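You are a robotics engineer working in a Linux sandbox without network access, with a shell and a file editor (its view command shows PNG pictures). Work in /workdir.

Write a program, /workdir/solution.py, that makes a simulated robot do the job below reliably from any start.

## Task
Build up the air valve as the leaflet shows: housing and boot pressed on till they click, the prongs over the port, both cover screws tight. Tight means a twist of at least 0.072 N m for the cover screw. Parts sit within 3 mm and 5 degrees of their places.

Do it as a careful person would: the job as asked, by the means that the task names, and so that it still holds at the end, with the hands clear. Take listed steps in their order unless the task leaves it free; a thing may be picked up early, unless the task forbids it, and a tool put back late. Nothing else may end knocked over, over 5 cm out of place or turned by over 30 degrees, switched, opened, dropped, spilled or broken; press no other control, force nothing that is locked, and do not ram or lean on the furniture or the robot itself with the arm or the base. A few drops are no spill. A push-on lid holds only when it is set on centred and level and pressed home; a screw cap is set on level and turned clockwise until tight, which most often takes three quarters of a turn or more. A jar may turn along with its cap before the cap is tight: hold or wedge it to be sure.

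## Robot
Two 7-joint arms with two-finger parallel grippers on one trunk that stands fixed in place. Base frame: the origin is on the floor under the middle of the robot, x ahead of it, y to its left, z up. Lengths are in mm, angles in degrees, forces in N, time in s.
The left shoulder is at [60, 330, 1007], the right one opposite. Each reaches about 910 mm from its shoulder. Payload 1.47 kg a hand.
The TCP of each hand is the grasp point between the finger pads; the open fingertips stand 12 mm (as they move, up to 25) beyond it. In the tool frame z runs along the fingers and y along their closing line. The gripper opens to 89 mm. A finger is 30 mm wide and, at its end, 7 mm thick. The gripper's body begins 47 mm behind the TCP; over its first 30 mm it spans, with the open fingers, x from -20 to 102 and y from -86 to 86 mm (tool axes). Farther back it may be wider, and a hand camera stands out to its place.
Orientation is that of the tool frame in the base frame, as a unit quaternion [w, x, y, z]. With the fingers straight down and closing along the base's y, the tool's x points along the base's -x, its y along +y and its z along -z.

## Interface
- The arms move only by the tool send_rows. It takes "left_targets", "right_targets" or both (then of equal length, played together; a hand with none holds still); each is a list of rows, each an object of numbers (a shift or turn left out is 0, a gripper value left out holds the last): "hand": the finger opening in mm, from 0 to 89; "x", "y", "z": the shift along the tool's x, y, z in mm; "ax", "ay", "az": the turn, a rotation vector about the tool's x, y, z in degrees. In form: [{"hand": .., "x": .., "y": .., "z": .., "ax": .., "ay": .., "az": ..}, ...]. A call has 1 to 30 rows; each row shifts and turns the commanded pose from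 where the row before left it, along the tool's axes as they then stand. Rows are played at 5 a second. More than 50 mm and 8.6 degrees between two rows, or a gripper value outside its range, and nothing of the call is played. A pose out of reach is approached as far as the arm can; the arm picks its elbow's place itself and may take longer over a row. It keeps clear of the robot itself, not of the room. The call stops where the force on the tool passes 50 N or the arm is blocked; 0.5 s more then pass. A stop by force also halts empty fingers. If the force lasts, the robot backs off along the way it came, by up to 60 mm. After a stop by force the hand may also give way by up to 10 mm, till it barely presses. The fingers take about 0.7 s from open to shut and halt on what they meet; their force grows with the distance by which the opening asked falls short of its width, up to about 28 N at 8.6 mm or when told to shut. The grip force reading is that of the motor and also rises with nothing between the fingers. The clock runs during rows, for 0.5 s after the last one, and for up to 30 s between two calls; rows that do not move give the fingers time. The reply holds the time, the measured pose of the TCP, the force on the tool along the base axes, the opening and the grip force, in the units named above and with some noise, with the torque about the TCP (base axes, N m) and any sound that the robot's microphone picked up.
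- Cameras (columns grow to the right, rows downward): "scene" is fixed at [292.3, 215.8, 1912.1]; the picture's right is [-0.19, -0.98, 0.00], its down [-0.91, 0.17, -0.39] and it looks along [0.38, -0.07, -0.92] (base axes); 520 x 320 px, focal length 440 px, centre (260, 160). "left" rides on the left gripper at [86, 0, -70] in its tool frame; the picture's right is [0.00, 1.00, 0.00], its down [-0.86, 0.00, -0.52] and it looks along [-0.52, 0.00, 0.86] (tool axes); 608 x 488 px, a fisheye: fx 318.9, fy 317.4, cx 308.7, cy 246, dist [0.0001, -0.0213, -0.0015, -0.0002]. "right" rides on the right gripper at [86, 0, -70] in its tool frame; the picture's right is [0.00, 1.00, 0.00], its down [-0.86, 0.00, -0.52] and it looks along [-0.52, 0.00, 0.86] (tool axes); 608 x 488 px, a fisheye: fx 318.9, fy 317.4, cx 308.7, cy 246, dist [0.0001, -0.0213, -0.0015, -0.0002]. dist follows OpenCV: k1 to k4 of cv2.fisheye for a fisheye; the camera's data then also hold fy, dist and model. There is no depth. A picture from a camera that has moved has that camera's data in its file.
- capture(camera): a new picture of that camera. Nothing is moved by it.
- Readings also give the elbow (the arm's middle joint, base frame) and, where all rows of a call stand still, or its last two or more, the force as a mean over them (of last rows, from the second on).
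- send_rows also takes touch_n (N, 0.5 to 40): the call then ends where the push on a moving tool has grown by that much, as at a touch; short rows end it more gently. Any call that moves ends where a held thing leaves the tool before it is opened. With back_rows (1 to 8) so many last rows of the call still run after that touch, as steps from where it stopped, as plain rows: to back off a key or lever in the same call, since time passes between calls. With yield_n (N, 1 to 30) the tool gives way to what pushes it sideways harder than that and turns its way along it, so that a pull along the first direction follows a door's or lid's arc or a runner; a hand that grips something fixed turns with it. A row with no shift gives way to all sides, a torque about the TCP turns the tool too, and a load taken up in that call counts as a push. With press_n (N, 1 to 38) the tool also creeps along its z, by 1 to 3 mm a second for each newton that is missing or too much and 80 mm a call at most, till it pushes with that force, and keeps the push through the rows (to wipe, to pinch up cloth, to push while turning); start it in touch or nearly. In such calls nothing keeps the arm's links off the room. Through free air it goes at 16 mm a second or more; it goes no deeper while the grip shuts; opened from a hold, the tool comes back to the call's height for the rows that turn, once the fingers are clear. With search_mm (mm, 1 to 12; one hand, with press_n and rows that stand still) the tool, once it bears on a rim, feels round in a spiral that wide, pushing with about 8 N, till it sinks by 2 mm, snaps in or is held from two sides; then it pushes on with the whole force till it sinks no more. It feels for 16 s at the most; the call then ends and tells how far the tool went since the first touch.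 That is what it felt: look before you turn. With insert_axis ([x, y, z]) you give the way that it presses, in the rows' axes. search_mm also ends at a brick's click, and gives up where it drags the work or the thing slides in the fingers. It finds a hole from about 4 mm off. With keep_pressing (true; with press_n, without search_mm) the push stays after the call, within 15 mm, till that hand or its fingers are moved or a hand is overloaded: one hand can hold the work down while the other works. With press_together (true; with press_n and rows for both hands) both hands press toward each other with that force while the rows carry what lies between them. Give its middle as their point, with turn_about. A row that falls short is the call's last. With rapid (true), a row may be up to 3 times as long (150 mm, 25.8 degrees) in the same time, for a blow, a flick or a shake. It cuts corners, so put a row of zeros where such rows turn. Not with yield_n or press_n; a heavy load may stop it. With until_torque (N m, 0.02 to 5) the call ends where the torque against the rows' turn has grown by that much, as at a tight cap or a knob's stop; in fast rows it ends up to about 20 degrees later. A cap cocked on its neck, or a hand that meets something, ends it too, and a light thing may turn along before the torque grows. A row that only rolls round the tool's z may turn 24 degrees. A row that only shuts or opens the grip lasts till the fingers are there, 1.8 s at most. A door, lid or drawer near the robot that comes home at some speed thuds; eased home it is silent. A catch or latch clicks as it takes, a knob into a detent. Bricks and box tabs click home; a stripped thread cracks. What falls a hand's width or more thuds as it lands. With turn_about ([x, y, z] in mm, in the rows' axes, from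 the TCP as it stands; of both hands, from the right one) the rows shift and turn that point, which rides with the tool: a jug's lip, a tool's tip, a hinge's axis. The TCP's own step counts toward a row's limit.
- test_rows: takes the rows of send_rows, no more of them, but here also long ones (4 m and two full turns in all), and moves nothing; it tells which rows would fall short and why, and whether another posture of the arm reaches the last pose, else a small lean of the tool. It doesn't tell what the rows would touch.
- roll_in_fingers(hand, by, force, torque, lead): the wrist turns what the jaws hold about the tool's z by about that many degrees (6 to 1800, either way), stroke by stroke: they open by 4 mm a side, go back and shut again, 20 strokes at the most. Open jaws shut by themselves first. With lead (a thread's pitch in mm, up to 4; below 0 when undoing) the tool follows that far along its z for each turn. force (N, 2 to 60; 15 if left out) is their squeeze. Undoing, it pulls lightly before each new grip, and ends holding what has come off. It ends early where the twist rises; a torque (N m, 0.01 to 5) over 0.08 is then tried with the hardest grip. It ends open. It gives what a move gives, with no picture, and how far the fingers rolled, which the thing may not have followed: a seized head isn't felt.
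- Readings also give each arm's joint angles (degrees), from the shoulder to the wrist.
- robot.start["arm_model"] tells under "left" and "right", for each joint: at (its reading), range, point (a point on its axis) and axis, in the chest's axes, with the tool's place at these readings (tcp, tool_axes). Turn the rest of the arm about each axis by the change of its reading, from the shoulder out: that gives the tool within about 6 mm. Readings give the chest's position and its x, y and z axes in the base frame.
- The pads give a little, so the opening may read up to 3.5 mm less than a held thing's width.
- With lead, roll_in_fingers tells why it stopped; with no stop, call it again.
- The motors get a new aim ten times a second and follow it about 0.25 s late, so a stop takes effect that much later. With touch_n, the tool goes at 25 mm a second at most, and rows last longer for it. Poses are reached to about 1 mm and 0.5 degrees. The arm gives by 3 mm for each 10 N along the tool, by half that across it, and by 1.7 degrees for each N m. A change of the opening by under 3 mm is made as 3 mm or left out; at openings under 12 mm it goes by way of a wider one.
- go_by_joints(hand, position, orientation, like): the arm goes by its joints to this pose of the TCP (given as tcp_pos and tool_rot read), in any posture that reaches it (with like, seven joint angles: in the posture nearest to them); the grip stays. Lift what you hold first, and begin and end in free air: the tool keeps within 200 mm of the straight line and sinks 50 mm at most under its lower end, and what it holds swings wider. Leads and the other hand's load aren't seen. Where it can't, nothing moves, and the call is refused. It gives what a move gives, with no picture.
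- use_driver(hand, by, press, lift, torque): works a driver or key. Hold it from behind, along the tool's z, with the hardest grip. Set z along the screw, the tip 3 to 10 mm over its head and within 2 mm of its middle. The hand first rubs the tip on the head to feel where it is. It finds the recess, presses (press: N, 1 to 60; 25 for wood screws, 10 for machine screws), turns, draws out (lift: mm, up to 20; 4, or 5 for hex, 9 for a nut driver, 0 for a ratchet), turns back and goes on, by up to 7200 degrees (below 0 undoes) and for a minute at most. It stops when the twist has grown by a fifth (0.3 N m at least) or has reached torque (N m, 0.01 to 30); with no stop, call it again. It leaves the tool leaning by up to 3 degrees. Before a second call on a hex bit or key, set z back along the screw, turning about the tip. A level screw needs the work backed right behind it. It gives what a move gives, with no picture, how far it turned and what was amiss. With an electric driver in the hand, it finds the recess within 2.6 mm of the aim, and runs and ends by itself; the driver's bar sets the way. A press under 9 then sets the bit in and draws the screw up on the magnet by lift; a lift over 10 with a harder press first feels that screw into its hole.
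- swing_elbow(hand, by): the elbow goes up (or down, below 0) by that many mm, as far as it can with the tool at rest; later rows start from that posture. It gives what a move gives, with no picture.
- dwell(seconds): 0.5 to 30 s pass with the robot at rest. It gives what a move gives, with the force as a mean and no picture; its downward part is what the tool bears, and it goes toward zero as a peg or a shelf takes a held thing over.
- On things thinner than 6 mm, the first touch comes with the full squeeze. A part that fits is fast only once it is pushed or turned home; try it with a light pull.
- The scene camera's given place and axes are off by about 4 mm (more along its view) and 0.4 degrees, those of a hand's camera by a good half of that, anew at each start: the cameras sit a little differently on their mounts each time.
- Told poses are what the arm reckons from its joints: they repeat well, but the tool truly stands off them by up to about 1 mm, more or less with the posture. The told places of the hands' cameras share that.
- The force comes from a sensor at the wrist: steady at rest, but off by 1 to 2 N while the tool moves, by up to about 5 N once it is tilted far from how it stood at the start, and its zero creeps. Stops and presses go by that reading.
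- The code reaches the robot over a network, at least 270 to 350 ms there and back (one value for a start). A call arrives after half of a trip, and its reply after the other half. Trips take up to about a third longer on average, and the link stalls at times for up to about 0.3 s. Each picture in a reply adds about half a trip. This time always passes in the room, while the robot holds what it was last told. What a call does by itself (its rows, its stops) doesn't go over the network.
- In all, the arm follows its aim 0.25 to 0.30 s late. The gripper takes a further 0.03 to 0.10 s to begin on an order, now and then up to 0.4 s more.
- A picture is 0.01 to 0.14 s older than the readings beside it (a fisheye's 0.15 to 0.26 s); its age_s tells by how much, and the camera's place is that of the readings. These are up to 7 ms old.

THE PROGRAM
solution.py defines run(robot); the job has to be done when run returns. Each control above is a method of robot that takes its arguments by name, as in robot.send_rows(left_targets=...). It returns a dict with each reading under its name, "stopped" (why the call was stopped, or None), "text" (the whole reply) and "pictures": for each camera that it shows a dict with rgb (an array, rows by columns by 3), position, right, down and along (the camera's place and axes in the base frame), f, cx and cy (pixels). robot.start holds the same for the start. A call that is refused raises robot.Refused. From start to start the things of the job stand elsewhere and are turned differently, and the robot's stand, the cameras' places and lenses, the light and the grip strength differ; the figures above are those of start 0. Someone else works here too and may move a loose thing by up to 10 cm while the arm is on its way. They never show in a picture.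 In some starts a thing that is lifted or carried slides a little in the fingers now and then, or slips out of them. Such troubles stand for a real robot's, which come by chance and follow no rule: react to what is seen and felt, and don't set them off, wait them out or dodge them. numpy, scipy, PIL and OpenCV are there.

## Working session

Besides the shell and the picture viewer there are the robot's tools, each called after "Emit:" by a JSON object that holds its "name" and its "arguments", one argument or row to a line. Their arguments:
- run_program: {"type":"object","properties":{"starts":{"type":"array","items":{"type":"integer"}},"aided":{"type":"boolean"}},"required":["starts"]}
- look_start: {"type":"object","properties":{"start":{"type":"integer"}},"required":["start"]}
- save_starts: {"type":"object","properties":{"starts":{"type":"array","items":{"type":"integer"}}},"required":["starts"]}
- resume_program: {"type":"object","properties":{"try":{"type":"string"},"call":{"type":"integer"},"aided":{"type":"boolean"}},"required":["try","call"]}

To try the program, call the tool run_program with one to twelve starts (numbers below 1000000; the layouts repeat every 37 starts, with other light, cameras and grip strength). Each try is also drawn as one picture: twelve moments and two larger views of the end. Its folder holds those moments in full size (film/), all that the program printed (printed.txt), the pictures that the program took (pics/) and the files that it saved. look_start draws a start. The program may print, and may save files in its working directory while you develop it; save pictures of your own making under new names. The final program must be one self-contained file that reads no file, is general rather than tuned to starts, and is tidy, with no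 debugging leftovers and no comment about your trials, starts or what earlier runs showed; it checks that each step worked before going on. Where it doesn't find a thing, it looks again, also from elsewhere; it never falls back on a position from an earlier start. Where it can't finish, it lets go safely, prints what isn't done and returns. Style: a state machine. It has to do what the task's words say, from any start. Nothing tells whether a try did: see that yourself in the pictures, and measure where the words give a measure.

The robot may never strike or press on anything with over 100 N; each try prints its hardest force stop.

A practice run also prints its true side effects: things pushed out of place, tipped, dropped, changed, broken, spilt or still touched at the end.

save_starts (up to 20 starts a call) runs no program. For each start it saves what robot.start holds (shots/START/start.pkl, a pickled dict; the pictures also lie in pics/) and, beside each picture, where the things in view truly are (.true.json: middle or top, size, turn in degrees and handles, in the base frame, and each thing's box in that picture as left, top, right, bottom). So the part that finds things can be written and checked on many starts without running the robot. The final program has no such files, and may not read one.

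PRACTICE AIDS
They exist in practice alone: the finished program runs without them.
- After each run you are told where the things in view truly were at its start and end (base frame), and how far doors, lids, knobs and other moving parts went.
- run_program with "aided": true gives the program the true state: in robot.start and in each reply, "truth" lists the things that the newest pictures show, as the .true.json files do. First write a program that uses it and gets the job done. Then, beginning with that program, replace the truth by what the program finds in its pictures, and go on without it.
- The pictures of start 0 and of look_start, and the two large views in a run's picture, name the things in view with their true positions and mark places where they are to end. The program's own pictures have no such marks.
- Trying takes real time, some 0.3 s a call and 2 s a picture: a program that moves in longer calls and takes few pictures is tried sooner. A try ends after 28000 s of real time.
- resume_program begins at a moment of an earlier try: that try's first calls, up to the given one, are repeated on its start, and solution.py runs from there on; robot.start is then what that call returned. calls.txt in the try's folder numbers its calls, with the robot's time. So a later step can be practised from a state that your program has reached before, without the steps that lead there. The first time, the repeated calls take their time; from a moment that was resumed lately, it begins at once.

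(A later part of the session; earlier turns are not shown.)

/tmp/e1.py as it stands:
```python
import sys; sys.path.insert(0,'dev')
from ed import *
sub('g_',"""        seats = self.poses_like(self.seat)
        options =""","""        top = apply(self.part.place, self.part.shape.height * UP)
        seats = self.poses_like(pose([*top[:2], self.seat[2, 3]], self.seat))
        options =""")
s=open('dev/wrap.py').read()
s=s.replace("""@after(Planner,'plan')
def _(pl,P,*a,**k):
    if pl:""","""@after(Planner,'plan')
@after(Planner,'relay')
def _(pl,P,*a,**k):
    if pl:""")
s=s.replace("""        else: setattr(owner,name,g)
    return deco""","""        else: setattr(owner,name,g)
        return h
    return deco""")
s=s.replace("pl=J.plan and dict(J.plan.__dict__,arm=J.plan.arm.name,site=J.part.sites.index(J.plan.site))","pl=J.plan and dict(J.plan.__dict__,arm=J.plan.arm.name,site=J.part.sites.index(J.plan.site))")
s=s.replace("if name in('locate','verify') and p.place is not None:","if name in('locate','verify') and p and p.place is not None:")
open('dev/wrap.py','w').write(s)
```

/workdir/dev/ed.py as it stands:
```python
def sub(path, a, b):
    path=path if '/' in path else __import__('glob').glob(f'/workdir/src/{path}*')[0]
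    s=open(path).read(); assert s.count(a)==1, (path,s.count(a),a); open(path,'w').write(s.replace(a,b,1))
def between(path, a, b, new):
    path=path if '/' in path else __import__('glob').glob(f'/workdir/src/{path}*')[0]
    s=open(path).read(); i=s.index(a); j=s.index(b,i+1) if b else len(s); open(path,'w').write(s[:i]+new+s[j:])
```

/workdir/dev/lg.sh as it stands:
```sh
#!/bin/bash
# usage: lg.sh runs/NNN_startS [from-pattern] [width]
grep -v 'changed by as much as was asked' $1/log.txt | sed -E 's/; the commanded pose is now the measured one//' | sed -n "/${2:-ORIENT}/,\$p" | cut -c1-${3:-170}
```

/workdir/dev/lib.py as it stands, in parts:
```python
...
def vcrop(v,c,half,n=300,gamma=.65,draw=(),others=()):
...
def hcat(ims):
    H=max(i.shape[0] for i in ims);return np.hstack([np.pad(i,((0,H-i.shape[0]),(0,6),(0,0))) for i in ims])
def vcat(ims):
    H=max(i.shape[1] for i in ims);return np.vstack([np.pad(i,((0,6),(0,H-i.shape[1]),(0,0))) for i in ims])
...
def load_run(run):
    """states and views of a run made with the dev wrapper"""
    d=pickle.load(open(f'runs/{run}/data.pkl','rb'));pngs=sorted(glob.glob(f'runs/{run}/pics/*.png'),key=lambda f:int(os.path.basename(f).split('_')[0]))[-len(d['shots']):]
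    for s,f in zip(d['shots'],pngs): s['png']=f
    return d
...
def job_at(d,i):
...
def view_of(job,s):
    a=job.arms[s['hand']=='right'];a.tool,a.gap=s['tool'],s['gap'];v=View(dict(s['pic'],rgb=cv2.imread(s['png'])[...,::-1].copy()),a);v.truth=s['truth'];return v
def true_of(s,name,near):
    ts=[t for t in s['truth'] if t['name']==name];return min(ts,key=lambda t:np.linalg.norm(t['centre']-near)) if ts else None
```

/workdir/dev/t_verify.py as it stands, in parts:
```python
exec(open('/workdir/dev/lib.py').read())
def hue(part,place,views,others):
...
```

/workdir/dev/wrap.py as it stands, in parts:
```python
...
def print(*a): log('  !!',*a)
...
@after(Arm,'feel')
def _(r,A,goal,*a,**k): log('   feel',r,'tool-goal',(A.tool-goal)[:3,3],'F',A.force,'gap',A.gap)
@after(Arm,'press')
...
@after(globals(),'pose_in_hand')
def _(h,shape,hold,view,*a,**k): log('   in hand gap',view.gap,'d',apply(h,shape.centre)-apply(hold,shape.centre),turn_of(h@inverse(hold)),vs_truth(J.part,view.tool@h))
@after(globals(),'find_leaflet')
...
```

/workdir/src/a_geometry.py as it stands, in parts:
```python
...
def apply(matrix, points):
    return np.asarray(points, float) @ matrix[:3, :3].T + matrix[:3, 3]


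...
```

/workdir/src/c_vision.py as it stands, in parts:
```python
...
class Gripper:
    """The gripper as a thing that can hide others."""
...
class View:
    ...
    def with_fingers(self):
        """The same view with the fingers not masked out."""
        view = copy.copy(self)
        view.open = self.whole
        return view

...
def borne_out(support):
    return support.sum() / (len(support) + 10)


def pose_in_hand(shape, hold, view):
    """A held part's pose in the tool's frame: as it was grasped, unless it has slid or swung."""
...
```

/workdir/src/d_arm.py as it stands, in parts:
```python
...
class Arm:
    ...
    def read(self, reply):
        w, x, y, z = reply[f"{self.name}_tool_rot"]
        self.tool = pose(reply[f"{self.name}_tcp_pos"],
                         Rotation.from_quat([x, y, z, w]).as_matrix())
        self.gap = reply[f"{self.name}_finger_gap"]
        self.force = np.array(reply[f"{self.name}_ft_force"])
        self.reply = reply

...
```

```bash
cd /workdir; for s in 13 35; do echo == $s; dev/lg.sh runs/037_start$s ORIENT 130 | grep -v '^   fit d\|refine\|examine\|^#.* AIM\|^#.* LOCATE\|^#.* PICK\|feel False\|^   at' | sed -E 's/tool-goal //; s/TRUE-me/T/; s/in hand gap/ih/; s/ +/ /g' | cut -c1-110; done
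```

```text
== 13
#0 ORIENT call 0 t 0
 calibrate d [-0.6 -2.9 -0.1] 0.68
 valve [599.9 -20. 849.4] 0.22 [(array([ 2.1, 3.3, -0.3]), array([-0.1, 0.1, 0. ])), (array([ 2.5, -1. , 1.6])
#1 SURVEY inlet spring call 36 t 84
 spring[ 33 384]t0 poppet[-92 -25]t0 gasket[-56 315]t0 housing[ 42 165]t0 spring[123 345]t0 piston[-86 200]t0 
 cpu 33
 RELAY(r s0 tau81 pt10 tw-65>70 o6 c6.5) ->t81 [-151.3 21.1]
 feel True [-0.7 0.1 1.7] F [-0.6 0.1 0.7] gap 13.7
 ih 9.2 d [ 0.1 -0.2 0.1] [0.2 0. 1.4] T [-0.4 0.6 1.5] tilt 79/78
#4 PUT_DOWN cover screw call 78 t 200
 ih 9.2 d [-0.1 -1.1 -3.5] [ 0.4 -11.1 5. ] T [ 0.4 -1.3 -2.8] tilt 82/92
 feel True [1.6 1.3 6.3] F [-0.3 0.3 0.1] gap 9.2
 seat(l s0 tau42 pt42 tw60>50 o10 c4.2)
 ih 24.5 d [-0.4 -0.2 -0.2] [-0.1 0. 0.2] T [0.4 0.5 1.1] tilt 0/0
 ih 24.5 d [-0.4 -0. -0.1] [-0.2 -0. 0.2] T [0.6 0.2 0.7] tilt 0/0
#8 SEAT inlet spring call 109 t 264
 feel True [-0.2 -0.2 12.8] F [-0.3 -0.8 0.3] gap 24.5
#9 VERIFY inlet spring call 118 t 280
 seat(l s0 tau10 pt10 tw-164>-35 o10 c1.1)
 ih 12.1 d [ 0.3 -0.1 0.2] [ 0. 0.1 -0. ] T [0.7 0.6 0.6] tilt 1/0
 ih 12.1 d [0.2 0.2 0.1] [0.4 0.1 0.1] T [-0.7 0.5 -0. ] tilt 1/1
#13 SEAT inlet poppet call 152 t 354
 feel True [ 0.2 -0.6 2.8] F [-0.3 -0.1 0.6] gap 12.1
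#14 VERIFY inlet poppet call 158 t 366
 seat(l s0 tau0 pt0 tw-6>-35 o10 c0.1)
 ih 63.5 d [0.2 0.1 0.2] [-0.8 -0.3 0.1] T [-0.1 0.3 0.1] tilt 1/1
 ih 63.5 d [-0.2 0.2 0.2] [-0.2 -0.2 -0.1] T [ 0.5 -0.3 0.8] tilt 0/0
#18 SEAT fibre gasket call 183 t 410
 feel True [0.7 0.2 4. ] F [-0.1 0. 0.2] gap 63.5
#19 VERIFY fibre gasket call 189 t 420
 seat(l s0 tau0 pt0 tw-90>-90 o10 c0.5)
 ih 13.7 d [0.3 0.4 0.8] [-0.7 0. 0.3] T [0.4 0.2 1. ] tilt 1/1 yaw -90.0/-0.2
 ih 13.7 d [-0.3 0. 0.3] [-0.5 0.1 -0.1] T [0.4 0.2 1. ] tilt 1/0 yaw -90.0/0.1
#23 SEAT piston housing call 214 t 465
 feel True [0. 0.2 2.7] F [-0.5 -0.2 -1.6] gap 13.7
#24 VERIFY piston housing call 219 t 475
#25 PRESS piston housing call 225 t 486
 feel True [0.3 0.4 5.6] F [-0.5 0.2 0.8] gap 76.0
 [233] send_rows: heard: snap
 press 20 True z 917.4 [-5.9 -2.2 20.7]
#26 VERIFY piston housing call 235 t 510
 seat(l s0 tau5 pt5 tw2>-35 o10 c2.0)
 ih 29.5 d [-0.1 -0.2 -0.1] [0.3 0.4 0.2] T [1. 0.2 0.7] tilt 0/1
 ih 29.5 d [0.3 0.3 0.2] [ 0.5 0. -0. ] T [-0. -0.3 1.5] tilt 1/0
#30 SEAT piston spring call 262 t 563
 feel True [-0.5 0.3 9.2] F [-0.1 -0.5 0.6] gap 29.5
#31 VERIFY piston spring call 271 t 582
 seat(r s0 tau5 pt5 tw51>30 o10 c0.0)
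 ih 14.0 d [-0.4 0.4 -0.3] [-0.5 -0.4 0.3] T [0. 1.3 1.2] tilt 1/1
 ih 14.0 d [ 0. -0.4 -0. ] [ 0.7 0. -0.1] T [0.7 0.9 1.1] tilt 1/1
#35 SEAT valve piston call 307 t 650
 feel True [ 0.2 -0.4 14. ] F [-0.4 0.6 -0.9] gap 14.0
 feel True [-0.1 0. 1.9] F [-0.5 0.6 0.4] gap 14.0
#36 VERIFY valve piston call 319 t 671
 seat(r s0 tau0 pt0 tw-76>30 o10 c0.3)
 ih 32.4 d [-0.3 0.2 0.1] [-0.8 0.1 0.2] T [ 0.1 -0. 0.3] tilt 0/1
 ih 32.4 d [-0.3 -0.2 0.1] [ 1.9 0.2 -0.6] T [1. 0.3 0.1] tilt 1/2
#40 SEAT rubber buffer call 347 t 722
 feel True [-0.3 0.5 25.7] F [-0.5 2.2 1.3] gap 32.4
 feel True [ 0.1 -0.4 26.1] F [-0.5 0.9 0.4] gap 32.0
 feel True [ 0.4 0.9 23.7] F [-0.8 0.8 0.7] gap 32.0
 feel True [-0.2 -0.2 24.1] F [-0.5 0.7 0.9] gap 32.0
 feel True [-0.3 0.6 23.3] F [-0.8 0.5 0.8] gap 32.0
 feel True [ 0.1 -0.5 24.1] F [-0.5 0.7 0.5] gap 32.0
 ih 32.0 d [-0.3 -1.7 12. ] [ 7.3 -11.4 -0.5] T [1.2 1.3 1. ] tilt 22/14
 ih 32.0 d [-2.1 -2.1 12.2] [ 7.4 11. -1.6] T [-0.6 0.3 -2.2] tilt 22/13
 !! The rubber buffer has shifted in the fingers.
#42 PUT_DOWN rubber buffer call 389 t 782
 ih 32.0 d [ 0. -0. -0.] [ 0.1 -0. -0. ] T [158.5 30.7 151.6] tilt 22/0
 !! The rubber buffer is not where it was.
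#44 SURVEY rubber buffer call 405 t 816
 !! The rubber buffer was not seen on the bench.
 buffer-t0 ring[ 63 -318]t0 cover[ 48 -150]t0 screw[ 137 -314]t81 screw[-147 28]t81 plunger[ 1 -252]t0 boot[ -
#45 VERIFY rubber buffer call 430 t 862
 !! The rubber buffer is not on its seat.
 seat(r s0 tau0 pt20 tw49>30 o10 c0.2)
 ih 33.1 d [-0.1 0.1 0.1] [-1.1 -0.1 0. ] T [-0.1 0.5 0.5] tilt 22/21
 ih 33.1 d [0.1 0.5 0.3] [-0.4 -0.1 -0.6] T [-0.1 0.5 0.4] tilt 1/0
#48 SEAT rubber buffer call 469 t 970
 feel True [-0.2 -0.2 12.9] F [-0.6 0.7 0.9] gap 32.8
 feel True [ 0.6 -0.3 12.7] F [-0.5 0.4 0.9] gap 32.8
 feel True [ 0.1 -0.3 12.8] F [-0.8 0.5 0.9] gap 32.8
 feel True [ 0.1 0.2 12.7] F [-0.7 0.5 0.9] gap 32.8
 feel True [ 0.6 0.1 11.5] F [-0.6 0.5 0.4] gap 32.8
 feel True [-0.9 -0.1 6.7] F [-0.4 0.2 -0.2] gap 32.8
#49 VERIFY rubber buffer call 500 t 1017
 seat(r s0 tau0 pt0 tw2>30 o10 c0.5)
 ih 38.0 d [-0. 0.1 0.1] [-0.6 -0.2 -0.1] T [-0.4 -0.1 0.2] tilt 0/1
 ih 38.0 d [-0.3 0.3 -0.1] [ 0.8 -0.1 -0.2] T [-0.1 0.7 0.7] tilt 1/1
#53 SEAT thrust ring call 533 t 1079
 feel True [ 0. -0.4 2.8] F [-0.4 0.3 0.5] gap 38.0
#54 VERIFY thrust ring call 539 t 1089
 seat(r s0 tau0 pt0 tw15>15 o10 c0.0)
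 ih 49.7 d [-0.3 0.3 0.1] [ 0.1 -0.1 -0.4] T [-0.8 -0.4 0.1] tilt 0/0 yaw -90.0/0.4
 ih 49.7 d [ 0.1 -0.3 0.4] [0. 0.1 0.3] T [-0.8 -0.4 0.9] tilt 0/0 yaw -90.0/-0.0
#58 SEAT top cover call 564 t 1133
 feel True [ 0.3 -0.4 2.5] F [-0.5 0.4 0.5] gap 49.7
#59 VERIFY top cover call 569 t 1142
 seat(r s0 tau81 pt3 tw-120>130 o10 c4.4)
 feel True [0.1 0.3 1.7] F [-0.4 0.4 0.6] gap 18.7
 ih 9.2 d [-0.4 0.2 -0.2] [-0.4 0. 2.2] T [ 0.2 -0.2 0.7] tilt 81/84
 ih 9.2 d [-0.1 0.2 -0.1] [-0.2 0. 0.9] T [-0.7 -0.1 0.6] tilt 3/1
#63 SEAT cover screw call 597 t 1202
 feel True [0.2 0. 2. ] F [-1.4 0.7 -0.2] gap 9.2
#64 VERIFY cover screw call 606 t 1218
 seat(l s0 tau81 pt0 tw-106>-135 o10 c4.0)
 feel True [0.1 0. 1.7] F [-0.7 0.1 0.6] gap 18.4
 ih 8.8 d [-0.2 0.3 -0.1] [-0.4 0. 2.2] T [0.8 0.1 1.5] tilt 79/81
 ih 8.8 d [-0.1 0. -0.2] [-0.1 0. 0.5] T [-0.1 -0.3 0.3] tilt 2/1
#68 SEAT cover screw call 640 t 1292
 feel True [-0.3 0.8 4.6] F [-0.5 0.7 0.5] gap 8.8
 feel True [-0.2 -0.1 10. ] F [-0.1 -0.5 1.4] gap 8.8
 feel True [-0.5 0.1 5.8] F [ 0.1 -0.8 1.8] gap 8.8
 feel True [-0.4 0.3 6.1] F [ 0.1 -0.4 2. ] gap 8.8
 feel True [-0.2 -0.2 10. ] F [-0.2 -0.7 1.2] gap 8.8
 feel True [0.2 0.5 6. ] F [0.5 0. 2.1] gap 8.8
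 ih 8.8 d [-0. -0.1 -0.1] [ 0. 0. -0.3] T [-0.6 -0.9 0.2] tilt 2/0
 feel True [ 0.1 -0.1 10.3] F [-0.1 0.1 1.4] gap 8.8
 feel True [-0.3 0.8 5.9] F [ 0.3 -0.1 2.1] gap 8.8
 feel True [-0.1 -0.4 10.9] F [ 0.2 -0.8 1.7] gap 8.8
 feel True [ 0.3 -0.1 11. ] F [ 0.3 -0.8 1.7] gap 8.8
 feel True [-0.1 -0. 10.8] F [ 0.2 -0.7 2. ] gap 8.8
 feel True [ 0.4 0.4 11.1] F [ 0.4 -0.9 2.1] gap 8.8
 ih 8.8 d [-0. 0.1 -0. ] [-0. -0. 0.1] T [ 0.2 -0.3 0.9] tilt 2/0
 feel True [ 0.3 -0.2 10.8] F [ 0.2 -0.7 2.3] gap 8.8
 feel True [1. 0.5 1.8] F [ 3.2 -2.1 2. ] gap 8.8
#69 VERIFY cover screw call 727 t 1418
#70 TIGHTEN cover screw call 733 t 1431
 feel True [ 0.2 -0.1 4.8] F [-0.3 0.2 0.2] gap 16.0
 [741] roll_in_fingers: fingers rolled: 900.0 | strokes: 6
 feel True [ 0.1 -0.1 3.7] F [-0.7 0.2 0.6] gap 14.8
 [748] roll_in_fingers: fingers rolled: 900.0 | strokes: 8
 feel True [-0.2 0.4 3.6] F [-0.3 0.1 0.9] gap 15.7
 [755] roll_in_fingers: fingers rolled: 300.0 | strokes: 4 | stopped: the twist at the wrist rose to the torqu
 feel True [-0.1 0.1 3.6] F [-0.8 0.4 1.1] gap 14.8
 [766] send_rows: stopped in row 3 (left hand): the torque grew by the amount asked
 roll 40 {'until_torque': 0.08} stopped in row 3 (left hand): the torque grew by the amount asked 8.8 [0.04, -
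#71 TIGHTEN cover screw call 770 t 1634
 feel True [ 0.5 -0.7 5.8] F [-1.3 -0.1 0.2] gap 16.4
 [778] roll_in_fingers: fingers rolled: 900.0 | strokes: 6
 feel True [-0.1 -1.1 4.1] F [-1. 0.5 0.6] gap 15.7
 [786] roll_in_fingers: fingers rolled: 900.0 | strokes: 6
 feel True [-0.4 -0. 5. ] F [-0.8 0.5 0. ] gap 15.7
 [796] roll_in_fingers: fingers rolled: 0.0 | strokes: 0 | stopped: the grip shut on nothing
 feel True [ 0.4 -0.7 5. ] F [-0.9 0. 0. ] gap 16.0
 roll 40 {'until_torque': 0.08} None 8.8 [-0.02, -0.15, 0.01]
 feel True [0.3 0.1 5.7] F [-1. 0.1 0.1] gap 15.7
 [816] roll_in_fingers: fingers rolled: 0.0 | strokes: 0 | stopped: the jaws are shut, and hold nothing
 feel True [ 0.4 -0.6 5.2] F [-1.1 0. 0.1] gap 16.0
 roll 40 {'until_torque': 0.08} None 8.8 [-0.01, -0.15, -0.01]
 feel True [ 0.5 -0.2 5.6] F [-1.4 0.1 0.3] gap 15.7
 [830] roll_in_fingers: fingers rolled: 0.0 | strokes: 0 | stopped: the grip shut on nothing
 feel True [ 0.2 -0.2 5.2] F [-0.8 0.1 0. ] gap 16.0
 roll 40 {'until_torque': 0.08} None 8.8 [-0.06, -0.13, 0.01]
 feel True [ 0.2 -0.1 5.6] F [-1.5 0.2 0.6] gap 15.7
 [844] roll_in_fingers: fingers rolled: 268.0 | strokes: 5 | stopped: the twist at the wrist rose to the torqu
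 feel True [-0.1 -0.1 5.9] F [-1.2 0. -0.1] gap 16.4
 !! TIGHTEN: a screw does not get tight
#72 RECOVER cover screw call 853 t 1930
#73 TIGHTEN cover screw call 854 t 1932
 feel True [0.1 0.2 5.8] F [-1. 0. -0.1] gap 16.0
 [860] roll_in_fingers: fingers rolled: 0.0 | strokes: 0 | stopped: the jaws are shut, and hold nothing
 feel True [ 0.4 -0.9 4.1] F [-1.1 -0.2 -0.1] gap 16.0
 [867] send_rows: stopped in row 7 (right hand): the torque grew by the amount asked
 roll 40 {'until_torque': 0.08} stopped in row 7 (right hand): the torque grew by the amount asked 8.8 [-0.04,
 seat(r s0 tau0 pt2 tw3>30 o10 c0.0)
 ih 12.1 d [-0.3 0.5 -0. ] [-0.7 -0.2 -0.1] T [0.1 0.2 2.1] tilt 1/1
 ih 12.1 d [-0.3 0.3 -0.2] [-0.3 -0. 0. ] T [-0.6 0.3 1.6] tilt 0/0
#77 SEAT plunger call 890 t 2000
 feel True [-0.1 0.4 1.5] F [-1. 0.4 0.5] gap 12.1
#78 VERIFY plunger call 895 t 2009
 seat(r s0 tau10 pt10 tw-88>30 o10 c1.8)
 ih 28.8 d [0.3 0. 0.3] [-0.6 0. -0.1] T [-0.3 0.1 -0.2] tilt 1/1
 ih 28.8 d [-0.3 0.2 -0.2] [ 0.5 -0.1 0.1] T [ 0.2 -0.1 0.5] tilt 1/1
#82 SEAT dust boot call 920 t 2063
 feel True [0.2 0.8 9.3] F [-1.1 0.7 -0.2] gap 32.0
 feel True [-0.2 0.4 3.5] F [-1.2 0.8 0.7] gap 32.0
#83 VERIFY dust boot call 932 t 2084
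#84 PRESS dust boot call 938 t 2094
 feel True [-0.2 0.5 5.4] F [-1.2 0.4 0.5] gap 14.8
 [944] send_rows: heard: snap
 press 20 True z 963.5 [-7.2 -0.1 20.2]
#85 VERIFY dust boot call 946 t 2111
#86 FINISH call 952 t 2122
 !! The valve is built up.
END t 2127.0 calls 953
== 35
#0 ORIENT call 0 t 0
 calibrate d [-1.8 -0.3 0.4] 0.62
 valve [600. 30.6 849.9] 0.07 [(array([-2.7, 2. , 0.6]), array([0.1, 0.1, 0.2])), (array([-0.3, -0.7, 0.8]), a
#1 SURVEY inlet spring call 36 t 83
 spring[145 234]t0 poppet[-98 -12]t0 gasket[-55 315]t0 housing[ 42 166]t0 spring[ 10 260]t0 piston[ 36 386]t0 
 cpu 30
 !! The cover screw is not where it was.
 !! The cover screw is not where it was.
 RELAY(r s1 tau100 pt18 tw-12>130 o10 c6.3) ->t81 [-142.3 -79. ]
 feel True [0.5 0.5 2.5] F [ 0.3 -0.3 0.8] gap 18.4
#6 PUT_DOWN cover screw call 102 t 254
 feel True [-0.2 -0.1 3.7] F [ 0.1 -0.1 0.3] gap 8.7
 RELAY(l s8 tau75 pt6 tw2>-30 o10 c10.8) ->t81 [-146.2 -124.6]
 feel True [ 0.6 -0.4 1.8] F [-0.4 0.6 0.1] gap 29.7
#9 PUT_DOWN cover screw call 124 t 310
 feel True [-0.3 -0.4 3.7] F [-0.2 0.5 -0.2] gap 18.4
 seat(l s0 tau42 pt42 tw90>45 o10 c4.4)
 ih 24.8 d [ 0.3 -0.2 0.2] [ 0.7 -0. -0.6] T [-0.1 -0.9 0.6] tilt 0/1
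 ih 24.8 d [0.1 0. 0.2] [-0. -0.1 -0.1] T [-0.2 -0.3 0.4] tilt 0/0
#13 SEAT inlet spring call 150 t 360
 feel True [ 0.3 -0.3 12.2] F [-0.1 1.4 -0.3] gap 24.8
#14 VERIFY inlet spring call 157 t 374
 seat(r s0 tau10 pt10 tw-4>35 o10 c0.4)
 ih 11.5 d [-0. 0.2 -0. ] [0.1 0. 0. ] T [ 0.2 -0.5 0.4] tilt 1/0
 ih 11.5 d [0.2 0.4 0.1] [-0.8 0.1 -0.2] T [-0.5 -0.2 -0.1] tilt 1/1
#18 SEAT inlet poppet call 190 t 440
 feel True [0.6 0.3 2.3] F [-0.1 -0.1 0.1] gap 11.5
#19 VERIFY inlet poppet call 195 t 450
 seat(l s0 tau0 pt0 tw2>-30 o10 c0.1)
 ih 63.9 d [-0.2 0. 0.2] [-0.6 -0.4 -0.7] T [1.1 0. 0.3] tilt 1/1
 ih 63.9 d [0.2 0.4 0.2] [-0.4 -0.1 0.3] T [ 0.8 -0.1 0. ] tilt 1/1
#23 SEAT fibre gasket call 221 t 500
 feel True [ 0.3 -0.2 3.1] F [-0.1 0.3 0. ] gap 63.7
#24 VERIFY fibre gasket call 227 t 509
 seat(l s0 tau0 pt0 tw-90>-90 o10 c0.6)
 ih 13.6 d [-0.4 0.6 0.8] [-0. -0.1 -0.1] T [ 0.6 -0.5 0.3] tilt 0/0 yaw -89.0/0.5
 ih 13.6 d [-0.3 -0.2 0.2] [ 0.1 0. -0.1] T [ 0.5 -0.1 0.7] tilt 0/0 yaw -90.0/0.0
#28 SEAT piston housing call 252 t 556
 feel True [-0.2 0.4 2.4] F [-0.4 0.2 -1.8] gap 13.6
#29 VERIFY piston housing call 259 t 570
#30 PRESS piston housing call 265 t 581
 feel True [ 0.1 -0.1 5.2] F [-0.6 0. 0.4] gap 75.9
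 [272] send_rows: heard: snap
 press 20 True z 916.2 [-8.8 3.7 22.5]
#31 VERIFY piston housing call 274 t 602
 seat(l s0 tau5 pt5 tw-6>-30 o10 c2.1)
 ih 29.9 d [-0. 0.3 0.1] [ 0.1 0.2 -0.1] T [0.1 0.1 0.9] tilt 0/0
 ih 29.9 d [0. 0.3 0.1] [ 0.4 -0. -0.2] T [0.4 0. 0.7] tilt 0/0
#35 SEAT piston spring call 299 t 648
 feel True [-0.2 0.1 9.3] F [-0.1 -0.1 -0.3] gap 29.9
#36 VERIFY piston spring call 305 t 663
 seat(l s0 tau5 pt5 tw10>-30 o10 c0.0)
 ih 14.0 d [-0.4 0.2 0.2] [-0. -0.5 1.3] T [0.6 0.1 0.2] tilt 0/1
 ih 14.0 d [0.4 0. 0.2] [-0.3 -0.2 -0.2] T [-0.3 -0.1 0.1] tilt 1/0
#40 SEAT valve piston call 330 t 711
 feel True [-0.5 -0.1 2.1] F [-0.4 0.3 -0.7] gap 14.0
#41 VERIFY valve piston call 339 t 729
 seat(r s0 tau0 pt0 tw15>35 o10 c0.0)
 ih 31.5 d [-0.3 0.1 -0. ] [ 0.5 -0.1 -0.2] T [-0.1 -0.2 0.4] tilt 1/1
 ih 31.5 d [-0.1 0.2 0.2] [-0.2 -0. -0.2] T [-0.7 0. -0. ] tilt 2/1
#45 SEAT rubber buffer call 369 t 784
 feel True [ 0.4 0.1 22.7] F [-0.1 0.2 0.3] gap 31.5
 feel True [ 0.1 -0.3 23. ] F [0. 0.1 0.3] gap 31.5
 feel True [-0.2 0.4 24. ] F [0. 0.3 0.5] gap 31.5
 feel True [-0. -0.1 23.2] F [-0.5 0.1 0.7] gap 31.5
 feel True [ 0.4 -0.1 23.5] F [-0.1 0.2 0.8] gap 31.5
#46 VERIFY rubber buffer call 404 t 837
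 seat(r s0 tau0 pt0 tw-0>35 o10 c0.5)
 ih 38.0 d [-0.2 0.2 -0.1] [-0.9 -0.3 -0.1] T [-0.7 0.1 0.6] tilt 1/1
 ih 38.0 d [-0.3 0.3 -0.1] [ 0.6 -0.2 0.1] T [-0.3 0.8 0.1] tilt 1/1
#50 SEAT thrust ring call 429 t 883
 feel True [ 0.6 -0.2 2.6] F [ 0.1 -0.1 1.2] gap 38.0
#51 VERIFY thrust ring call 434 t 891
 seat(r s0 tau0 pt0 tw30>30 o10 c0.0)
 ih 51.3 d [ 0.4 0.3 -0. ] [ 0.1 -0.1 -0.5] T [-1.1 -0.1 0.6] tilt 0/1 yaw -90.0/0.5
 ih 51.3 d [0.1 0.3 0.1] [-0.1 0.1 0.2] T [-1.2 0.1 -0.4] tilt 1/0 yaw -90.0/-0.0
#55 SEAT top cover call 460 t 938
 feel True [-0.1 0.1 2.8] F [-0.2 0.2 0.9] gap 51.3
#56 VERIFY top cover call 469 t 954
 seat(l s0 tau81 pt0 tw-48>60 o10 c3.5)
 feel True [-0.3 -0.3 1.9] F [-0.2 0.7 -0.5] gap 18.4
 ih 8.7 d [-0.2 1. -0.1] [-0.7 0. 3.5] T [0.2 0.4 1.3] tilt 79/81
 ih 8.7 d [ 0.1 -0.7 0.2] [ 0.5 -0. -2.7] T [-0.1 0.1 0.6] tilt 3/3
#60 SEAT cover screw call 509 t 1039
 feel True [-0.1 -0.9 3.3] F [-0.9 0. -2. ] gap 8.7
#61 VERIFY cover screw call 518 t 1053
 seat(r s0 tau81 pt8 tw55>-60 o10 c3.5)
 ih 8.7 d [0.2 0.6 0.1] [-0.3 -0. 2. ] T [-1. -1.2 -0.4] tilt 81/72
 ih 8.7 d [0. 0.2 0. ] [-0.3 0. 1.4] T [ 0.3 -0.1 -0.4] tilt 9/2
#65 SEAT cover screw call 548 t 1120
 feel True [ 0.3 0.2 11.3] F [0.7 0.2 0.4] gap 8.7
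 feel True [-0.1 -0.2 11.5] F [1.2 0.3 0.5] gap 8.7
 feel True [-0.2 -0.1 2.9] F [0.8 0.1 0.6] gap 8.7
#66 VERIFY cover screw call 561 t 1140
#67 TIGHTEN cover screw call 567 t 1153
 feel True [0.6 0.7 4.7] F [ 0. 0.9 -0.9] gap 15.6
 [576] roll_in_fingers: fingers rolled: 900.0 | strokes: 7
 feel True [-0.1 -0. 3.6] F [ 0.2 0.7 -1. ] gap 14.7
 [583] roll_in_fingers: fingers rolled: 900.0 | strokes: 7
 feel True [ 0.1 -0.1 3.5] F [-0.3 0.9 -1.1] gap 15.6
 [594] roll_in_fingers: fingers rolled: 408.0 | strokes: 5 | stopped: the twist at the wrist rose to the torqu
 feel True [0.2 0.2 3.4] F [-0.1 0.6 -0.3] gap 14.7
 [601] send_rows: stopped in row 3 (left hand): the torque grew by the amount asked
 roll 40 {'until_torque': 0.08} stopped in row 3 (left hand): the torque grew by the amount asked 8.7 [-0.11, 
#68 TIGHTEN cover screw call 605 t 1365
 feel True [ 0.8 -0.6 5. ] F [-0.2 0.2 0.4] gap 15.6
 [615] roll_in_fingers: fingers rolled: 900.0 | strokes: 7
 feel True [ 0. -0.5 4.9] F [ 0.4 -0.2 0.3] gap 14.7
 [626] roll_in_fingers: fingers rolled: 880.0 | strokes: 6 | stopped: the grip shut on nothing
 feel True [ 0. -0. 5.2] F [-0.2 0.3 0.2] gap 16.1
 roll 40 {'until_torque': 0.08} None 8.7 [-0.11, -0.01, -0.01]
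 feel True [-0.3 -0.3 4.9] F [ 0.1 -0.2 0.5] gap 15.6
 [640] roll_in_fingers: fingers rolled: 342.0 | strokes: 5 | stopped: it turns too hard, or the strokes slip, 
 feel True [-0.1 0.3 5.6] F [ 0.2 -0.3 0.1] gap 15.2
 feel True [-0.8 -0.7 4.4] F [0.5 0.3 0.2] gap 16.1
 [657] roll_in_fingers: fingers rolled: 2.0 | strokes: 3 | stopped: the twist at the wrist rose to the torque 
 feel True [-0.4 -0.3 4.4] F [ 0.3 -0.3 0.4] gap 14.7
 [664] send_rows: stopped in row 6 (right hand): the torque grew by the amount asked
 roll 40 {'until_torque': 0.08} stopped in row 6 (right hand): the torque grew by the amount asked 8.7 [-0.06,
 seat(r s0 tau0 pt0 tw10>35 o10 c0.0)
 ih 12.0 d [0. 0. 0.1] [ 1.6 -0.3 -0.4] T [-0.9 -0.4 0.9] tilt 1/2
 ih 12.0 d [-0.1 0.6 0. ] [-0.8 -0.3 -0.1] T [-0.2 -0.2 -0.1] tilt 1/1
#72 SEAT plunger call 687 t 1687
 feel True [ 0.4 -0.7 15.9] F [ 0.8 -0.5 -0.9] gap 12.0
 feel True [ 0.5 -0.5 16.7] F [ 1. -0.4 0.3] gap 11.5
 feel True [ 0.7 -0.6 15.5] F [ 1.9 -0.8 -1.4] gap 11.5
 feel True [ 0.6 -0.5 16.2] F [ 1.3 -1.8 -0.3] gap 11.5
 feel True [ 0.2 0.5 17.8] F [ 0. -0.4 -0.4] gap 11.5
 feel True [ 0.6 -0.8 16.8] F [ 0.9 -0.2 0.1] gap 11.5
 ih 11.5 d [-0.1 0.1 0. ] [-0. -0.2 -0.1] T [-0.9 -0.5 0.6] tilt 1/0
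 feel True [ 0.1 0.1 17.5] F [ 0.5 -0.7 0. ] gap 11.5
 feel True [ 0.8 -1. 16.2] F [ 1.9 -0.1 -1.4] gap 11.5
 feel True [ 0.8 -0.6 16.3] F [ 1.2 -0.9 -1.5] gap 11.5
 feel True [-0.4 1.2 18.6] F [ 0.7 0.1 -0.4] gap 11.5
 feel True [ 0.6 -0.3 16.4] F [ 0.7 -0.4 -0.9] gap 11.5
 feel True [-0.1 -0.1 17.7] F [ 1.1 -0.5 -0.4] gap 11.5
 ih 11.5 d [-0.1 -0. 0.1] [ 0.3 -0.2 -0.2] T [-0.4 -0. 0.5] tilt 1/0
 feel True [ 0.1 -0.2 17. ] F [ 0.2 -0.3 -1. ] gap 11.5
 feel True [ 0.3 0.2 17.4] F [ 1.5 -0.7 -0.4] gap 11.5
 feel True [ 1.1 0.5 15.9] F [ 2. 1.1 -1.6] gap 11.5
 feel True [-0.4 -0.8 17.3] F [ 0. -0.6 -0.7] gap 11.5
 feel True [ 0.7 0.4 14.4] F [ 1.5 -0.3 -1.5] gap 11.5
 feel True [ 0.6 0.2 17.8] F [ 1.5 -0.2 -0.4] gap 11.5
 ih 11.5 d [-0. -0.1 0. ] [-0.2 -0.2 -0. ] T [-0.9 0.1 0.7] tilt 1/1
 !! SEAT: the plunger would not go in
#73 RECOVER plunger call 807 t 1860
#74 PUT_DOWN plunger call 808 t 1863
 ih 11.5 d [ 0.1 -0.1 0.2] [ 0.3 -0.2 -0.3] T [-1.3 0.2 0.2] tilt 0/2
 feel True [0.2 0.6 3.8] F [ 0.6 -0.1 -0.5] gap 11.5
 !! The plunger is not where it was.
#76 SURVEY plunger call 824 t 1902
 plunger[ 1 -252]t0 boot[ 11 -390]t0 screwdriver[ -75 -223]t87 cloth 1275
 seat(r s0 tau0 pt0 tw10>35 o10 c0.0)
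 ih 11.5 d [-0. 0.5 0.2] [ 0.6 -0.3 -0.5] T [-1. -0.6 0.5] tilt 1/1
 ih 11.5 d [-0.2 0.3 -0. ] [ 0.2 -0.3 0. ] T [-0.5 -0.2 0.4] tilt 0/0
#80 SEAT plunger call 873 t 2000
 feel True [ 0.4 -0.7 2.1] F [ 1.1 -0.2 -0.1] gap 11.5
#81 VERIFY plunger call 878 t 2010
 seat(r s0 tau0 pt0 tw-72>35 o10 c0.8)
 ih 29.2 d [-0. -0.1 0.1] [-0.7 -0.2 0. ] T [-0.2 -0.1 0.6] tilt 1/1
 ih 29.2 d [-0.2 0.2 -0. ] [ 1.3 -0. 0. ] T [ 0.4 -0.5 0.4] tilt 0/1
#85 SEAT dust boot call 906 t 2079
 feel True [ 0.3 -0.2 3. ] F [ 0.9 -0.4 0. ] gap 32.4
#86 VERIFY dust boot call 915 t 2096
#87 PRESS dust boot call 921 t 2107
 feel True [ 0.7 -0.6 5. ] F [0.2 1.1 0.5] gap 15.2
 [930] send_rows: heard: snap
 press 20 True z 963.2 [-7.6 5.3 20.2]
#88 VERIFY dust boot call 932 t 2133
#89 FINISH call 938 t 2143
 !! The valve is built up.
END t 2157.8 calls 939
```

```bash
cd /workdir; for s in 3 12 13 35; do echo == $s; awk '/PICK rubber buffer/{p=1} /LOCATE thrust ring/{p=0} p' runs/032_start$s/log.txt | grep -v 'changed by as much\|fit d\|refine\|examine' | cut -c1-120 | head -24; done; grep -h -A12 'SEAT rubber buffer' runs/037_start35/log.txt | cut -c1-120; grep -n 'search_mm\|yield_n' -r dev/*.py runs/0[0-3]*/solution.py | cut -c1-160 | head
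```

```text
== 3
#35 PICK rubber buffer call 293 t 552
   seat(r s0 tau10 pt10 tw-87>35 o10 c1.1)
   feel False tool-goal [ 0.8 -0.3  0.1] F [ 0.  -0.1  0.3] gap 42.9
     [301] send_rows: stopped in row 2 (right hand): the held thing left the tool; the commanded pose is now the measure
  !! PICK: the right hand was stopped: stopped in row 2 (right hand): the held thing left the tool; the commanded pose i
#36 RECOVER rubber buffer call 301 t 570
#37 SURVEY rubber buffer call 303 t 573
    buffer[ -14 -379]t0 ring[  62 -317]t0 cover[  48 -150]t0 screw[ 136 -101]t81 screw[147 -19]t79 plunger[   0 -251]t0 
   cpu 36
#38 LOCATE rubber buffer call 328 t 612
   at [ -15.2 -380.4  -12. ] tilt 0.0 TRUE-me [-0.   0.3  0.5] tilt 0/0
#39 PICK rubber buffer call 335 t 655
   seat(r s0 tau10 pt10 tw91>-110 o10 c2.4)
   feel False tool-goal [0.2 0.2 0.9] F [-0.3 -0.1  0.1] gap 43.2
   in hand gap 31.6 d [-0.3  0.2  0. ] [ 0.   0.1 -0. ] TRUE-me [0.7 0.4 1.4] tilt 1/0
#40 AIM rubber buffer call 347 t 677
   in hand gap 31.6 d [-0.2  0.3 -0. ] [-0.   0.1 -0. ] TRUE-me [0.7 0.4 0.7] tilt 0/0
#41 SEAT rubber buffer call 351 t 688
   feel True tool-goal [-0.2  0.2 22.4] F [-0.5 -0.1  0.2] gap 31.6
   feel True tool-goal [-0.4 -0.  22.7] F [-0.6 -0.4  0.2] gap 31.6
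   feel True tool-goal [-0.2 -0.4  2.3] F [-0.5  0.   0.5] gap 33.1
#42 VERIFY rubber buffer call 370 t 718
   at [ 0.3 -0.6 39. ] tilt 0.0 TRUE-me [0.5 0.4 2. ] tilt 0/0
== 12
#42 PICK rubber buffer call 340 t 638
   seat(r s0 tau0 pt0 tw-6>35 o10 c0.0)
   feel False tool-goal [ 0.2  0.2 -0.6] F [-0.1  0.1 -0.2] gap 43.0
   in hand gap 32.5 d [-0.2  0.3 -0. ] [0.  0.1 0. ] TRUE-me [ 0.6 -1.1 -0.1] tilt 0/1
#43 AIM rubber buffer call 350 t 654
   in hand gap 32.5 d [-0.   0.1  0.1] [0.  0.2 0. ] TRUE-me [ 0.6 -0.5 -0.3] tilt 1/0
#44 SEAT rubber buffer call 353 t 659
   feel True tool-goal [-0.1  0.2 22. ] F [ 0.   0.  -0.7] gap 32.5
   feel True tool-goal [-0.8  0.2 21.9] F [-0.3  0.1 -0.7] gap 32.5
   feel True tool-goal [ 0.1  0.1 21.9] F [ 0.1  0.  -0.5] gap 32.5
   feel True tool-goal [ 0.1 -0.4 22.3] F [-0.2  0.3 -0.2] gap 32.5
   feel True tool-goal [-0.4  0.4 22.6] F [ 0.   0.2 -0.7] gap 32.5
   feel True tool-goal [ 0.6 -0.4 22.2] F [-0.2  0.3 -0.5] gap 32.5
   feel True tool-goal [-0.3  0.7 21.9] F [-0.3  0.3 -0.8] gap 32.5
   feel True tool-goal [ 0.   0.3 23.2] F [-0.1 -0.1 -0.1] gap 32.5
   feel True tool-goal [ 0.  -0.3 22.7] F [ 0.2  0.8 -0.3] gap 32.5
   feel True tool-goal [ 0.5 -0.2 22.4] F [ 0.  -0.1  0. ] gap 32.5
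   feel True tool-goal [-0.8  0.1 22.5] F [-0.1  0.4 -0.9] gap 32.5
   feel True tool-goal [0.3 0.  2.2] F [ 0.1 -0.1  0.2] gap 33.9
#45 VERIFY rubber buffer call 416 t 745
   at [-1.2  0.2 39.4] tilt 0.9 TRUE-me [ 0.9 -0.1  0.5] tilt 0/1
== 13
#34 PICK rubber buffer call 294 t 579
   seat(r s0 tau0 pt0 tw-70>30 o10 c0.2)
   feel False tool-goal [-0.2  0.6 -0.7] F [-0.5  0.4  0.3] gap 42.8
   in hand gap 32.4 d [-0.9 -0.1  1.7] [ 0.1 -0.5  0. ] TRUE-me [ 0.  -1.   1.4] tilt 0/1
#35 AIM rubber buffer call 304 t 594
   in hand gap 32.4 d [-0.1  0.1  0.2] [0. 0. 0.] TRUE-me [1.5 0.  2. ] tilt 0/0
#36 SEAT rubber buffer call 307 t 601
   feel True tool-goal [ 0.4  0.3 21.5] F [-0.6  0.7  0.6] gap 32.4
   feel True tool-goal [-0.2  0.2 21.6] F [-0.8  0.4  0.5] gap 32.4
   feel True tool-goal [ 0.6  0.2 20.6] F [-0.6  0.3  0.7] gap 32.4
   feel True tool-goal [-0.3 -0.  21.1] F [-0.5  0.5  0.8] gap 32.4
   feel True tool-goal [ 0.3  0.6 20.9] F [-0.5  0.6  0.5] gap 32.4
   feel True tool-goal [ 0.1 -0.  20.7] F [-0.4  0.2  0.6] gap 32.4
   feel True tool-goal [ 0.2  0.5 21.3] F [-0.5  0.8  0.8] gap 32.4
   feel True tool-goal [ 0.2  0.  21.8] F [-0.7  0.4  0.6] gap 32.4
   feel True tool-goal [ 0.7  0.1 20.5] F [-0.4  0.7 -0.3] gap 32.4
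   feel True tool-goal [-0.  -0.4 21.5] F [-0.5  0.4  0.5] gap 32.4
   feel True tool-goal [-0.2  0.8 21. ] F [-0.7  0.5  0.3] gap 32.4
   feel True tool-goal [ 0.8 -0.3 20.7] F [-0.1  0.3  0.5] gap 32.4
   feel True tool-goal [ 0.2  0.  22. ] F [-0.7  0.6  0.6] gap 32.4
   feel True tool-goal [ 0.3  0.5 22.8] F [-0.6  0.5  0.9] gap 32.4
   feel True tool-goal [ 1.2 -0.3 20.9] F [-0.3  0.7  0.6] gap 32.4
   feel True tool-goal [-0.5  0.6 22.7] F [-0.6  0.6  0.8] gap 32.4
   feel True tool-goal [ 1.   0.5 21.7] F [-0.4  0.9  0.1] gap 32.4
== 35
#34 PICK rubber buffer call 289 t 552
   seat(r s0 tau0 pt0 tw13>35 o10 c0.0)
   feel False tool-goal [-0.5  0.4  0.1] F [-0.4  0.6  0. ] gap 42.3
   in hand gap 31.5 d [-0.3  0.1  0.1] [ 0.  -0.1 -0. ] TRUE-me [-0.7  0.6  0.7] tilt 0/0
#35 AIM rubber buffer call 299 t 570
   in hand gap 31.5 d [-0.2  0.1  0.1] [ 0.1  0.  -0. ] TRUE-me [ 0.1  0.5 -0.2] tilt 0/0
#36 SEAT rubber buffer call 302 t 575
   feel True tool-goal [ 0.1 -0.1 22.1] F [-0.3  0.3  0.1] gap 31.5
   feel True tool-goal [-0.2  0.1 22.1] F [ 0.   0.4 -0.2] gap 31.5
   feel True tool-goal [ 0.6 -0.  22.2] F [-0.3  0.6  0.6] gap 31.5
   feel True tool-goal [-0.4  0.1 22.7] F [-0.4  0.6  0.2] gap 31.5
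   feel True tool-goal [ 0.3  0.5 21.8] F [0.1 0.9 0.6] gap 32.4
   feel True tool-goal [-0.   0.2 22.8] F [-0.1  0.6  0.7] gap 32.9
   feel True tool-goal [-0.  -0.   2.1] F [-0.1  0.5  0.9] gap 32.9
#37 VERIFY rubber buffer call 338 t 627
   at [ 0.4  0.  39.9] tilt 0.9 TRUE-me [-0.6  0.4 -0.1] tilt 0/1
#45 SEAT rubber buffer call 369 t 784
   feel True tool-goal [ 0.4  0.1 22.7] F [-0.1  0.2  0.3] gap 31.5
   feel True tool-goal [ 0.1 -0.3 23. ] F [0.  0.1 0.3] gap 31.5
   feel True tool-goal [-0.2  0.4 24. ] F [0.  0.3 0.5] gap 31.5
   feel True tool-goal [-0.  -0.1 23.2] F [-0.5  0.1  0.7] gap 31.5
   feel True tool-goal [ 0.4 -0.1 23.5] F [-0.1  0.2  0.8] gap 31.5
   feel False tool-goal [-0.1  0.2  0.5] F [-0.1  0.3  0.4] gap 32.9
#46 VERIFY rubber buffer call 404 t 837
   fit d [ 0.9 -0.5  0.3] tilt 1.3 q 0.74 213
   at [-0.1 -0.6 39.8] tilt 1.3 TRUE-me [-0.1  0.  -0.1] tilt 0/1
#47 LOCATE thrust ring call 410 t 847
   examine thrust ring f1.29 s1.09 u0.0 t0
   at [  62.9 -318.3    8. ] tilt 0.0 TRUE-me [-0.9 -0.3 -0.1] tilt 0/0
dev/e1.py:12:            A.play([A.aim]*3,press_n=8,search_mm=3);log('searched',(A.tool@hold)[:3,3]-C[:3,3]);A.play([raised(A.aim,2)])
runs/031_start35/solution.py:824:            A.play([A.aim]*3,press_n=8,search_mm=3);log('searched',(A.tool@hold)[:3,3]-C[:3,3]);A.play([raised(A.aim,2)])
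```

```bash
cd /workdir; cat dev/e1.py; cut -c1-260 runs/031_start35/log.txt | head -40; grep -h -i -m3 'search' runs/0[12]*/log.txt | cut -c1-250 | head
```

```text
def run(robot):
    x=X(robot,STATE);A=x.L;R=x.R
    try:
        hole=x.P['hole']
        A.play([raised(A.aim,30)]);A.play([raised(A.aim,60)]);log(A.park())
        C=x.refit(R,COVER,x.P['cover'],70);x.P['cover']=C
        A,sh,p=x.find('plunger');T=across(p[:3,3],p[:3,2],A.outward(p[:3,3]),0,12,24)
        hold=x.pick(A,sh,p,T,12,5)
        T=x.target(A,hold,pose(apply(C,[0,0,14.5])),True)
        x.lower(A,hold,T,22,3,2.5);x.look(A,'lowered plunger');x.mark('plunger_low')
        if (A.tool@hold)[2,3]>C[2,3]+22:
            A.play([A.aim]*3,press_n=8,search_mm=3);log('searched',(A.tool@hold)[:3,3]-C[:3,3]);A.play([raised(A.aim,2)])
        x.release(A,22);x.inspect(A,'plunger',85);x.mark('plunger')
        A,sh,p=x.find('dust boot');T=across(p[:3,3],p[:3,2],A.outward(p[:3,3]),0,32.6,2.5)
        hold=x.pick(A,sh,p,T,32.6,5,gap=28)
        T=x.target(A,hold,pose(apply(C,[0,0,21.7])),True)
        x.lower(A,hold,T,36,3,3);x.look(A,'lowered boot');x.mark('boot_low')
        for f in(6,10,14,18):
            A.play([A.aim]*8,press_n=f);log('press',f,(A.tool@hold)[:3,3]-C[:3,3],A.force)
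            if 'snap' in A.reply['text']: break
        A.play([raised(A.aim,3)]);x.release(A,44);x.inspect(A,'dust boot',80);x.mark('boot')
    finally: x.save()
True
refit [ 1.27 -0.85 46.84] [ 0.54 -0.57 -0.13] 0.51
found plunger [ 595.81 -220.71  751.69] tilt 0.0 q 0.4 truth [595.0, -222.0, 771.0]
picked hit False err [-0.2   0.18  0.09] gap 11.5 11.5 df [-0.2  0.2 -0.7] in hand shift [-0.25 -0.07  0.77] [-0.15 -2.33  0.02] 0.71
      [512] send_rows: stopped in row 13 (right hand): the force on the tool changed by as much as was asked; the commanded pose now lies on the row's line, as far along as the tool got
lowered hit True start err [ 0.16 -0.15 -0.25] foot [ 1.12 -0.79 61.48] df [-0.1  0.2  0.7]
MARK plunger_low call 515 t 947.6
  truth plunger [(array([ 0.92, -1.6 , 80.59]), 0, -68.0, array([61.59, 99.59]))]
MARK plunger call 525 t 961.5
found dust boot [ 606.17 -358.94  740.5 ] tilt 0.0 q 0.69 truth [605.0, -360.0, 750.0]
picked hit False err [ 0.58 -0.34  0.02] gap 29.2 29.2 df [ 0.1 -0.1 -0.8] in hand shift [-1.67  0.08  3.08] [ 0.21 -1.67 -0.09] 0.59
      [553] send_rows: stopped in row 20 (right hand): the force on the tool changed by as much as was asked; the commanded pose now lies on the row's line, as far along as the tool got
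lowered hit True start err [-0.15  0.05  0.85] foot [ 1.03 -0.87 70.19] df [0.  0.3 0.7]
MARK boot_low call 556 t 1010.2
press 6 [ 0.12  0.19 23.25] [-0.9  1.   5.6]
press 10 [ 0.35  0.46 23.05] [-2.4  0.2  9.4]
      [559] send_rows: heard: snap
press 14 [ 0.49  1.03 18.16] [-3.   0.3 12.3]
```

```bash
cd /workdir; cat > dev/t_hand2.py <<'EOF'
exec(open('/workdir/dev/lib.py').read())
ims=[]
for run in sys.argv[1:]:
    d=load_run(run)
    for s in d['shots']:
        if s['hold'] is None: continue
        job=job_at(d,s['state']);part=job.part;v=view_of(job,s);shape=part.shape;hold=s['hold']
        sc=[];_f=fit
        def spy(*a,**k):
            r=_f(*a,**k);sc.append((borne_out(r[1]),len(r[1]),r[0]));return r
        fit=spy;h=pose_in_hand(shape,hold,v);fit=_f
        t=true_of(s,part.name,v.tool[:3,3])
        err=lambda p:np.linalg.norm(t['centre']-apply(p,shape.centre)) if t else -1
        alt=max(sc[1:],key=lambda x:x[0]);mv=np.linalg.norm(apply(alt[2]-sc[0][2],shape.skin),axis=1).max()
        if sc[0][0]<.33 or (alt[0]>sc[0][0]+.05 and mv>1.5) or err(sc[0][2])>2.6:
            print(run,s['state'],part.name,f"base {sc[0][0]:.2f}/{sc[0][1]} e{err(sc[0][2]):.1f}  alt {alt[0]:.2f}/{alt[1]} e{err(alt[2]):.1f} moved {mv:.1f}")
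            if len(ims)<24:
                w=v.with_fingers();c=apply(v.tool@hold,shape.centre);o=[(Gripper(v.gap),v.tool)]
                im=vcrop(w,c,shape.radius*1.5+5,200,draw=[(shape,sc[0][2])],others=o);cv2.putText(im,f"{run[-2:]} {s['state']}",(2,14),0,.5,(0,255,255));ims.append(im)
cv2.imwrite('v/hand2.png',vcat([hcat(ims[i:i+6]) for i in range(0,len(ims),6)]))
EOF
export OMP_NUM_THREADS=1; time python3 dev/t_hand2.py 037_start3 037_start12 037_start13 037_start35
```

```text
037_start3 38 rubber buffer base 0.43/93 e1.8  alt 0.54/93 e3.8 moved 2.5
037_start3 39 rubber buffer base 0.44/94 e1.9  alt 0.64/95 e5.3 moved 4.1
037_start3 39 rubber buffer base 0.64/96 e5.8  alt 0.66/99 e7.3 moved 1.8
037_start12 41 rubber buffer base 0.42/96 e3.1  alt 0.43/91 e0.6 moved 3.9
037_start12 42 rubber buffer base 0.62/105 e4.4  alt 0.60/106 e4.1 moved 0.6
037_start12 43 rubber buffer base 0.63/107 e4.6  alt 0.64/105 e4.3 moved 0.7
037_start12 76 plunger base 0.46/86 e1.1  alt 0.56/87 e2.5 moved 2.4
037_start12 77 plunger base 0.38/77 e1.6  alt 0.46/79 e3.0 moved 2.5
037_start12 78 plunger base 0.43/70 e2.1  alt 0.51/71 e3.4 moved 2.4
037_start12 78 plunger base 0.49/80 e1.6  alt 0.57/81 e3.3 moved 2.3
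037_start12 78 plunger base 0.49/80 e1.4  alt 0.59/82 e3.2 moved 2.6
037_start12 80 plunger base 0.48/75 e2.2  alt 0.57/77 e3.4 moved 1.9
037_start12 82 plunger base 0.42/90 e1.1  alt 0.53/85 e1.9 moved 1.6
037_start12 89 dust boot base 0.00/92 e324.5  alt 0.05/87 e324.2 moved 15.2
037_start12 93 dust boot base 0.34/90 e1.0  alt 0.41/83 e1.2 moved 4.4
037_start13 3 cover screw base 0.25/84 e1.7  alt 0.32/79 e10.5 moved 10.8
037_start13 4 cover screw base 0.24/84 e1.2  alt 0.36/82 e3.1 moved 5.4
037_start13 40 rubber buffer base 0.07/96 e11.2  alt 0.32/109 e2.1 moved 16.0
037_start13 41 rubber buffer base 0.17/108 e14.8  alt 0.34/111 e2.3 moved 16.3
037_start13 42 rubber buffer base 0.01/110 e221.4  alt 0.02/113 e222.5 moved 11.1
037_start13 47 rubber buffer base 0.54/108 e0.6  alt 0.64/108 e2.2 moved 2.1
037_start13 61 cover screw base 0.31/105 e0.7  alt 0.32/105 e1.1 moved 3.4
037_start13 66 cover screw base 0.36/105 e1.7  alt 0.43/105 e1.0 moved 2.9
037_start13 68 cover screw base 0.32/100 e1.2  alt 0.36/101 e5.2 moved 8.8
037_start35 58 cover screw base 0.14/94 e1.4  alt 0.22/94 e1.8 moved 7.2
037_start35 59 cover screw base 0.29/106 e0.6  alt 0.31/90 e3.2 moved 7.4
037_start35 63 cover screw base 0.26/94 e1.6  alt 0.34/94 e1.8 moved 2.9
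037_start35 64 cover screw base 0.25/100 e0.5  alt 0.34/95 e2.4 moved 6.3
037_start35 78 plunger base 0.47/80 e1.3  alt 0.55/80 e1.1 moved 1.6
real	1m15.757s
user	1m14.870s
sys	0m0.656s
```

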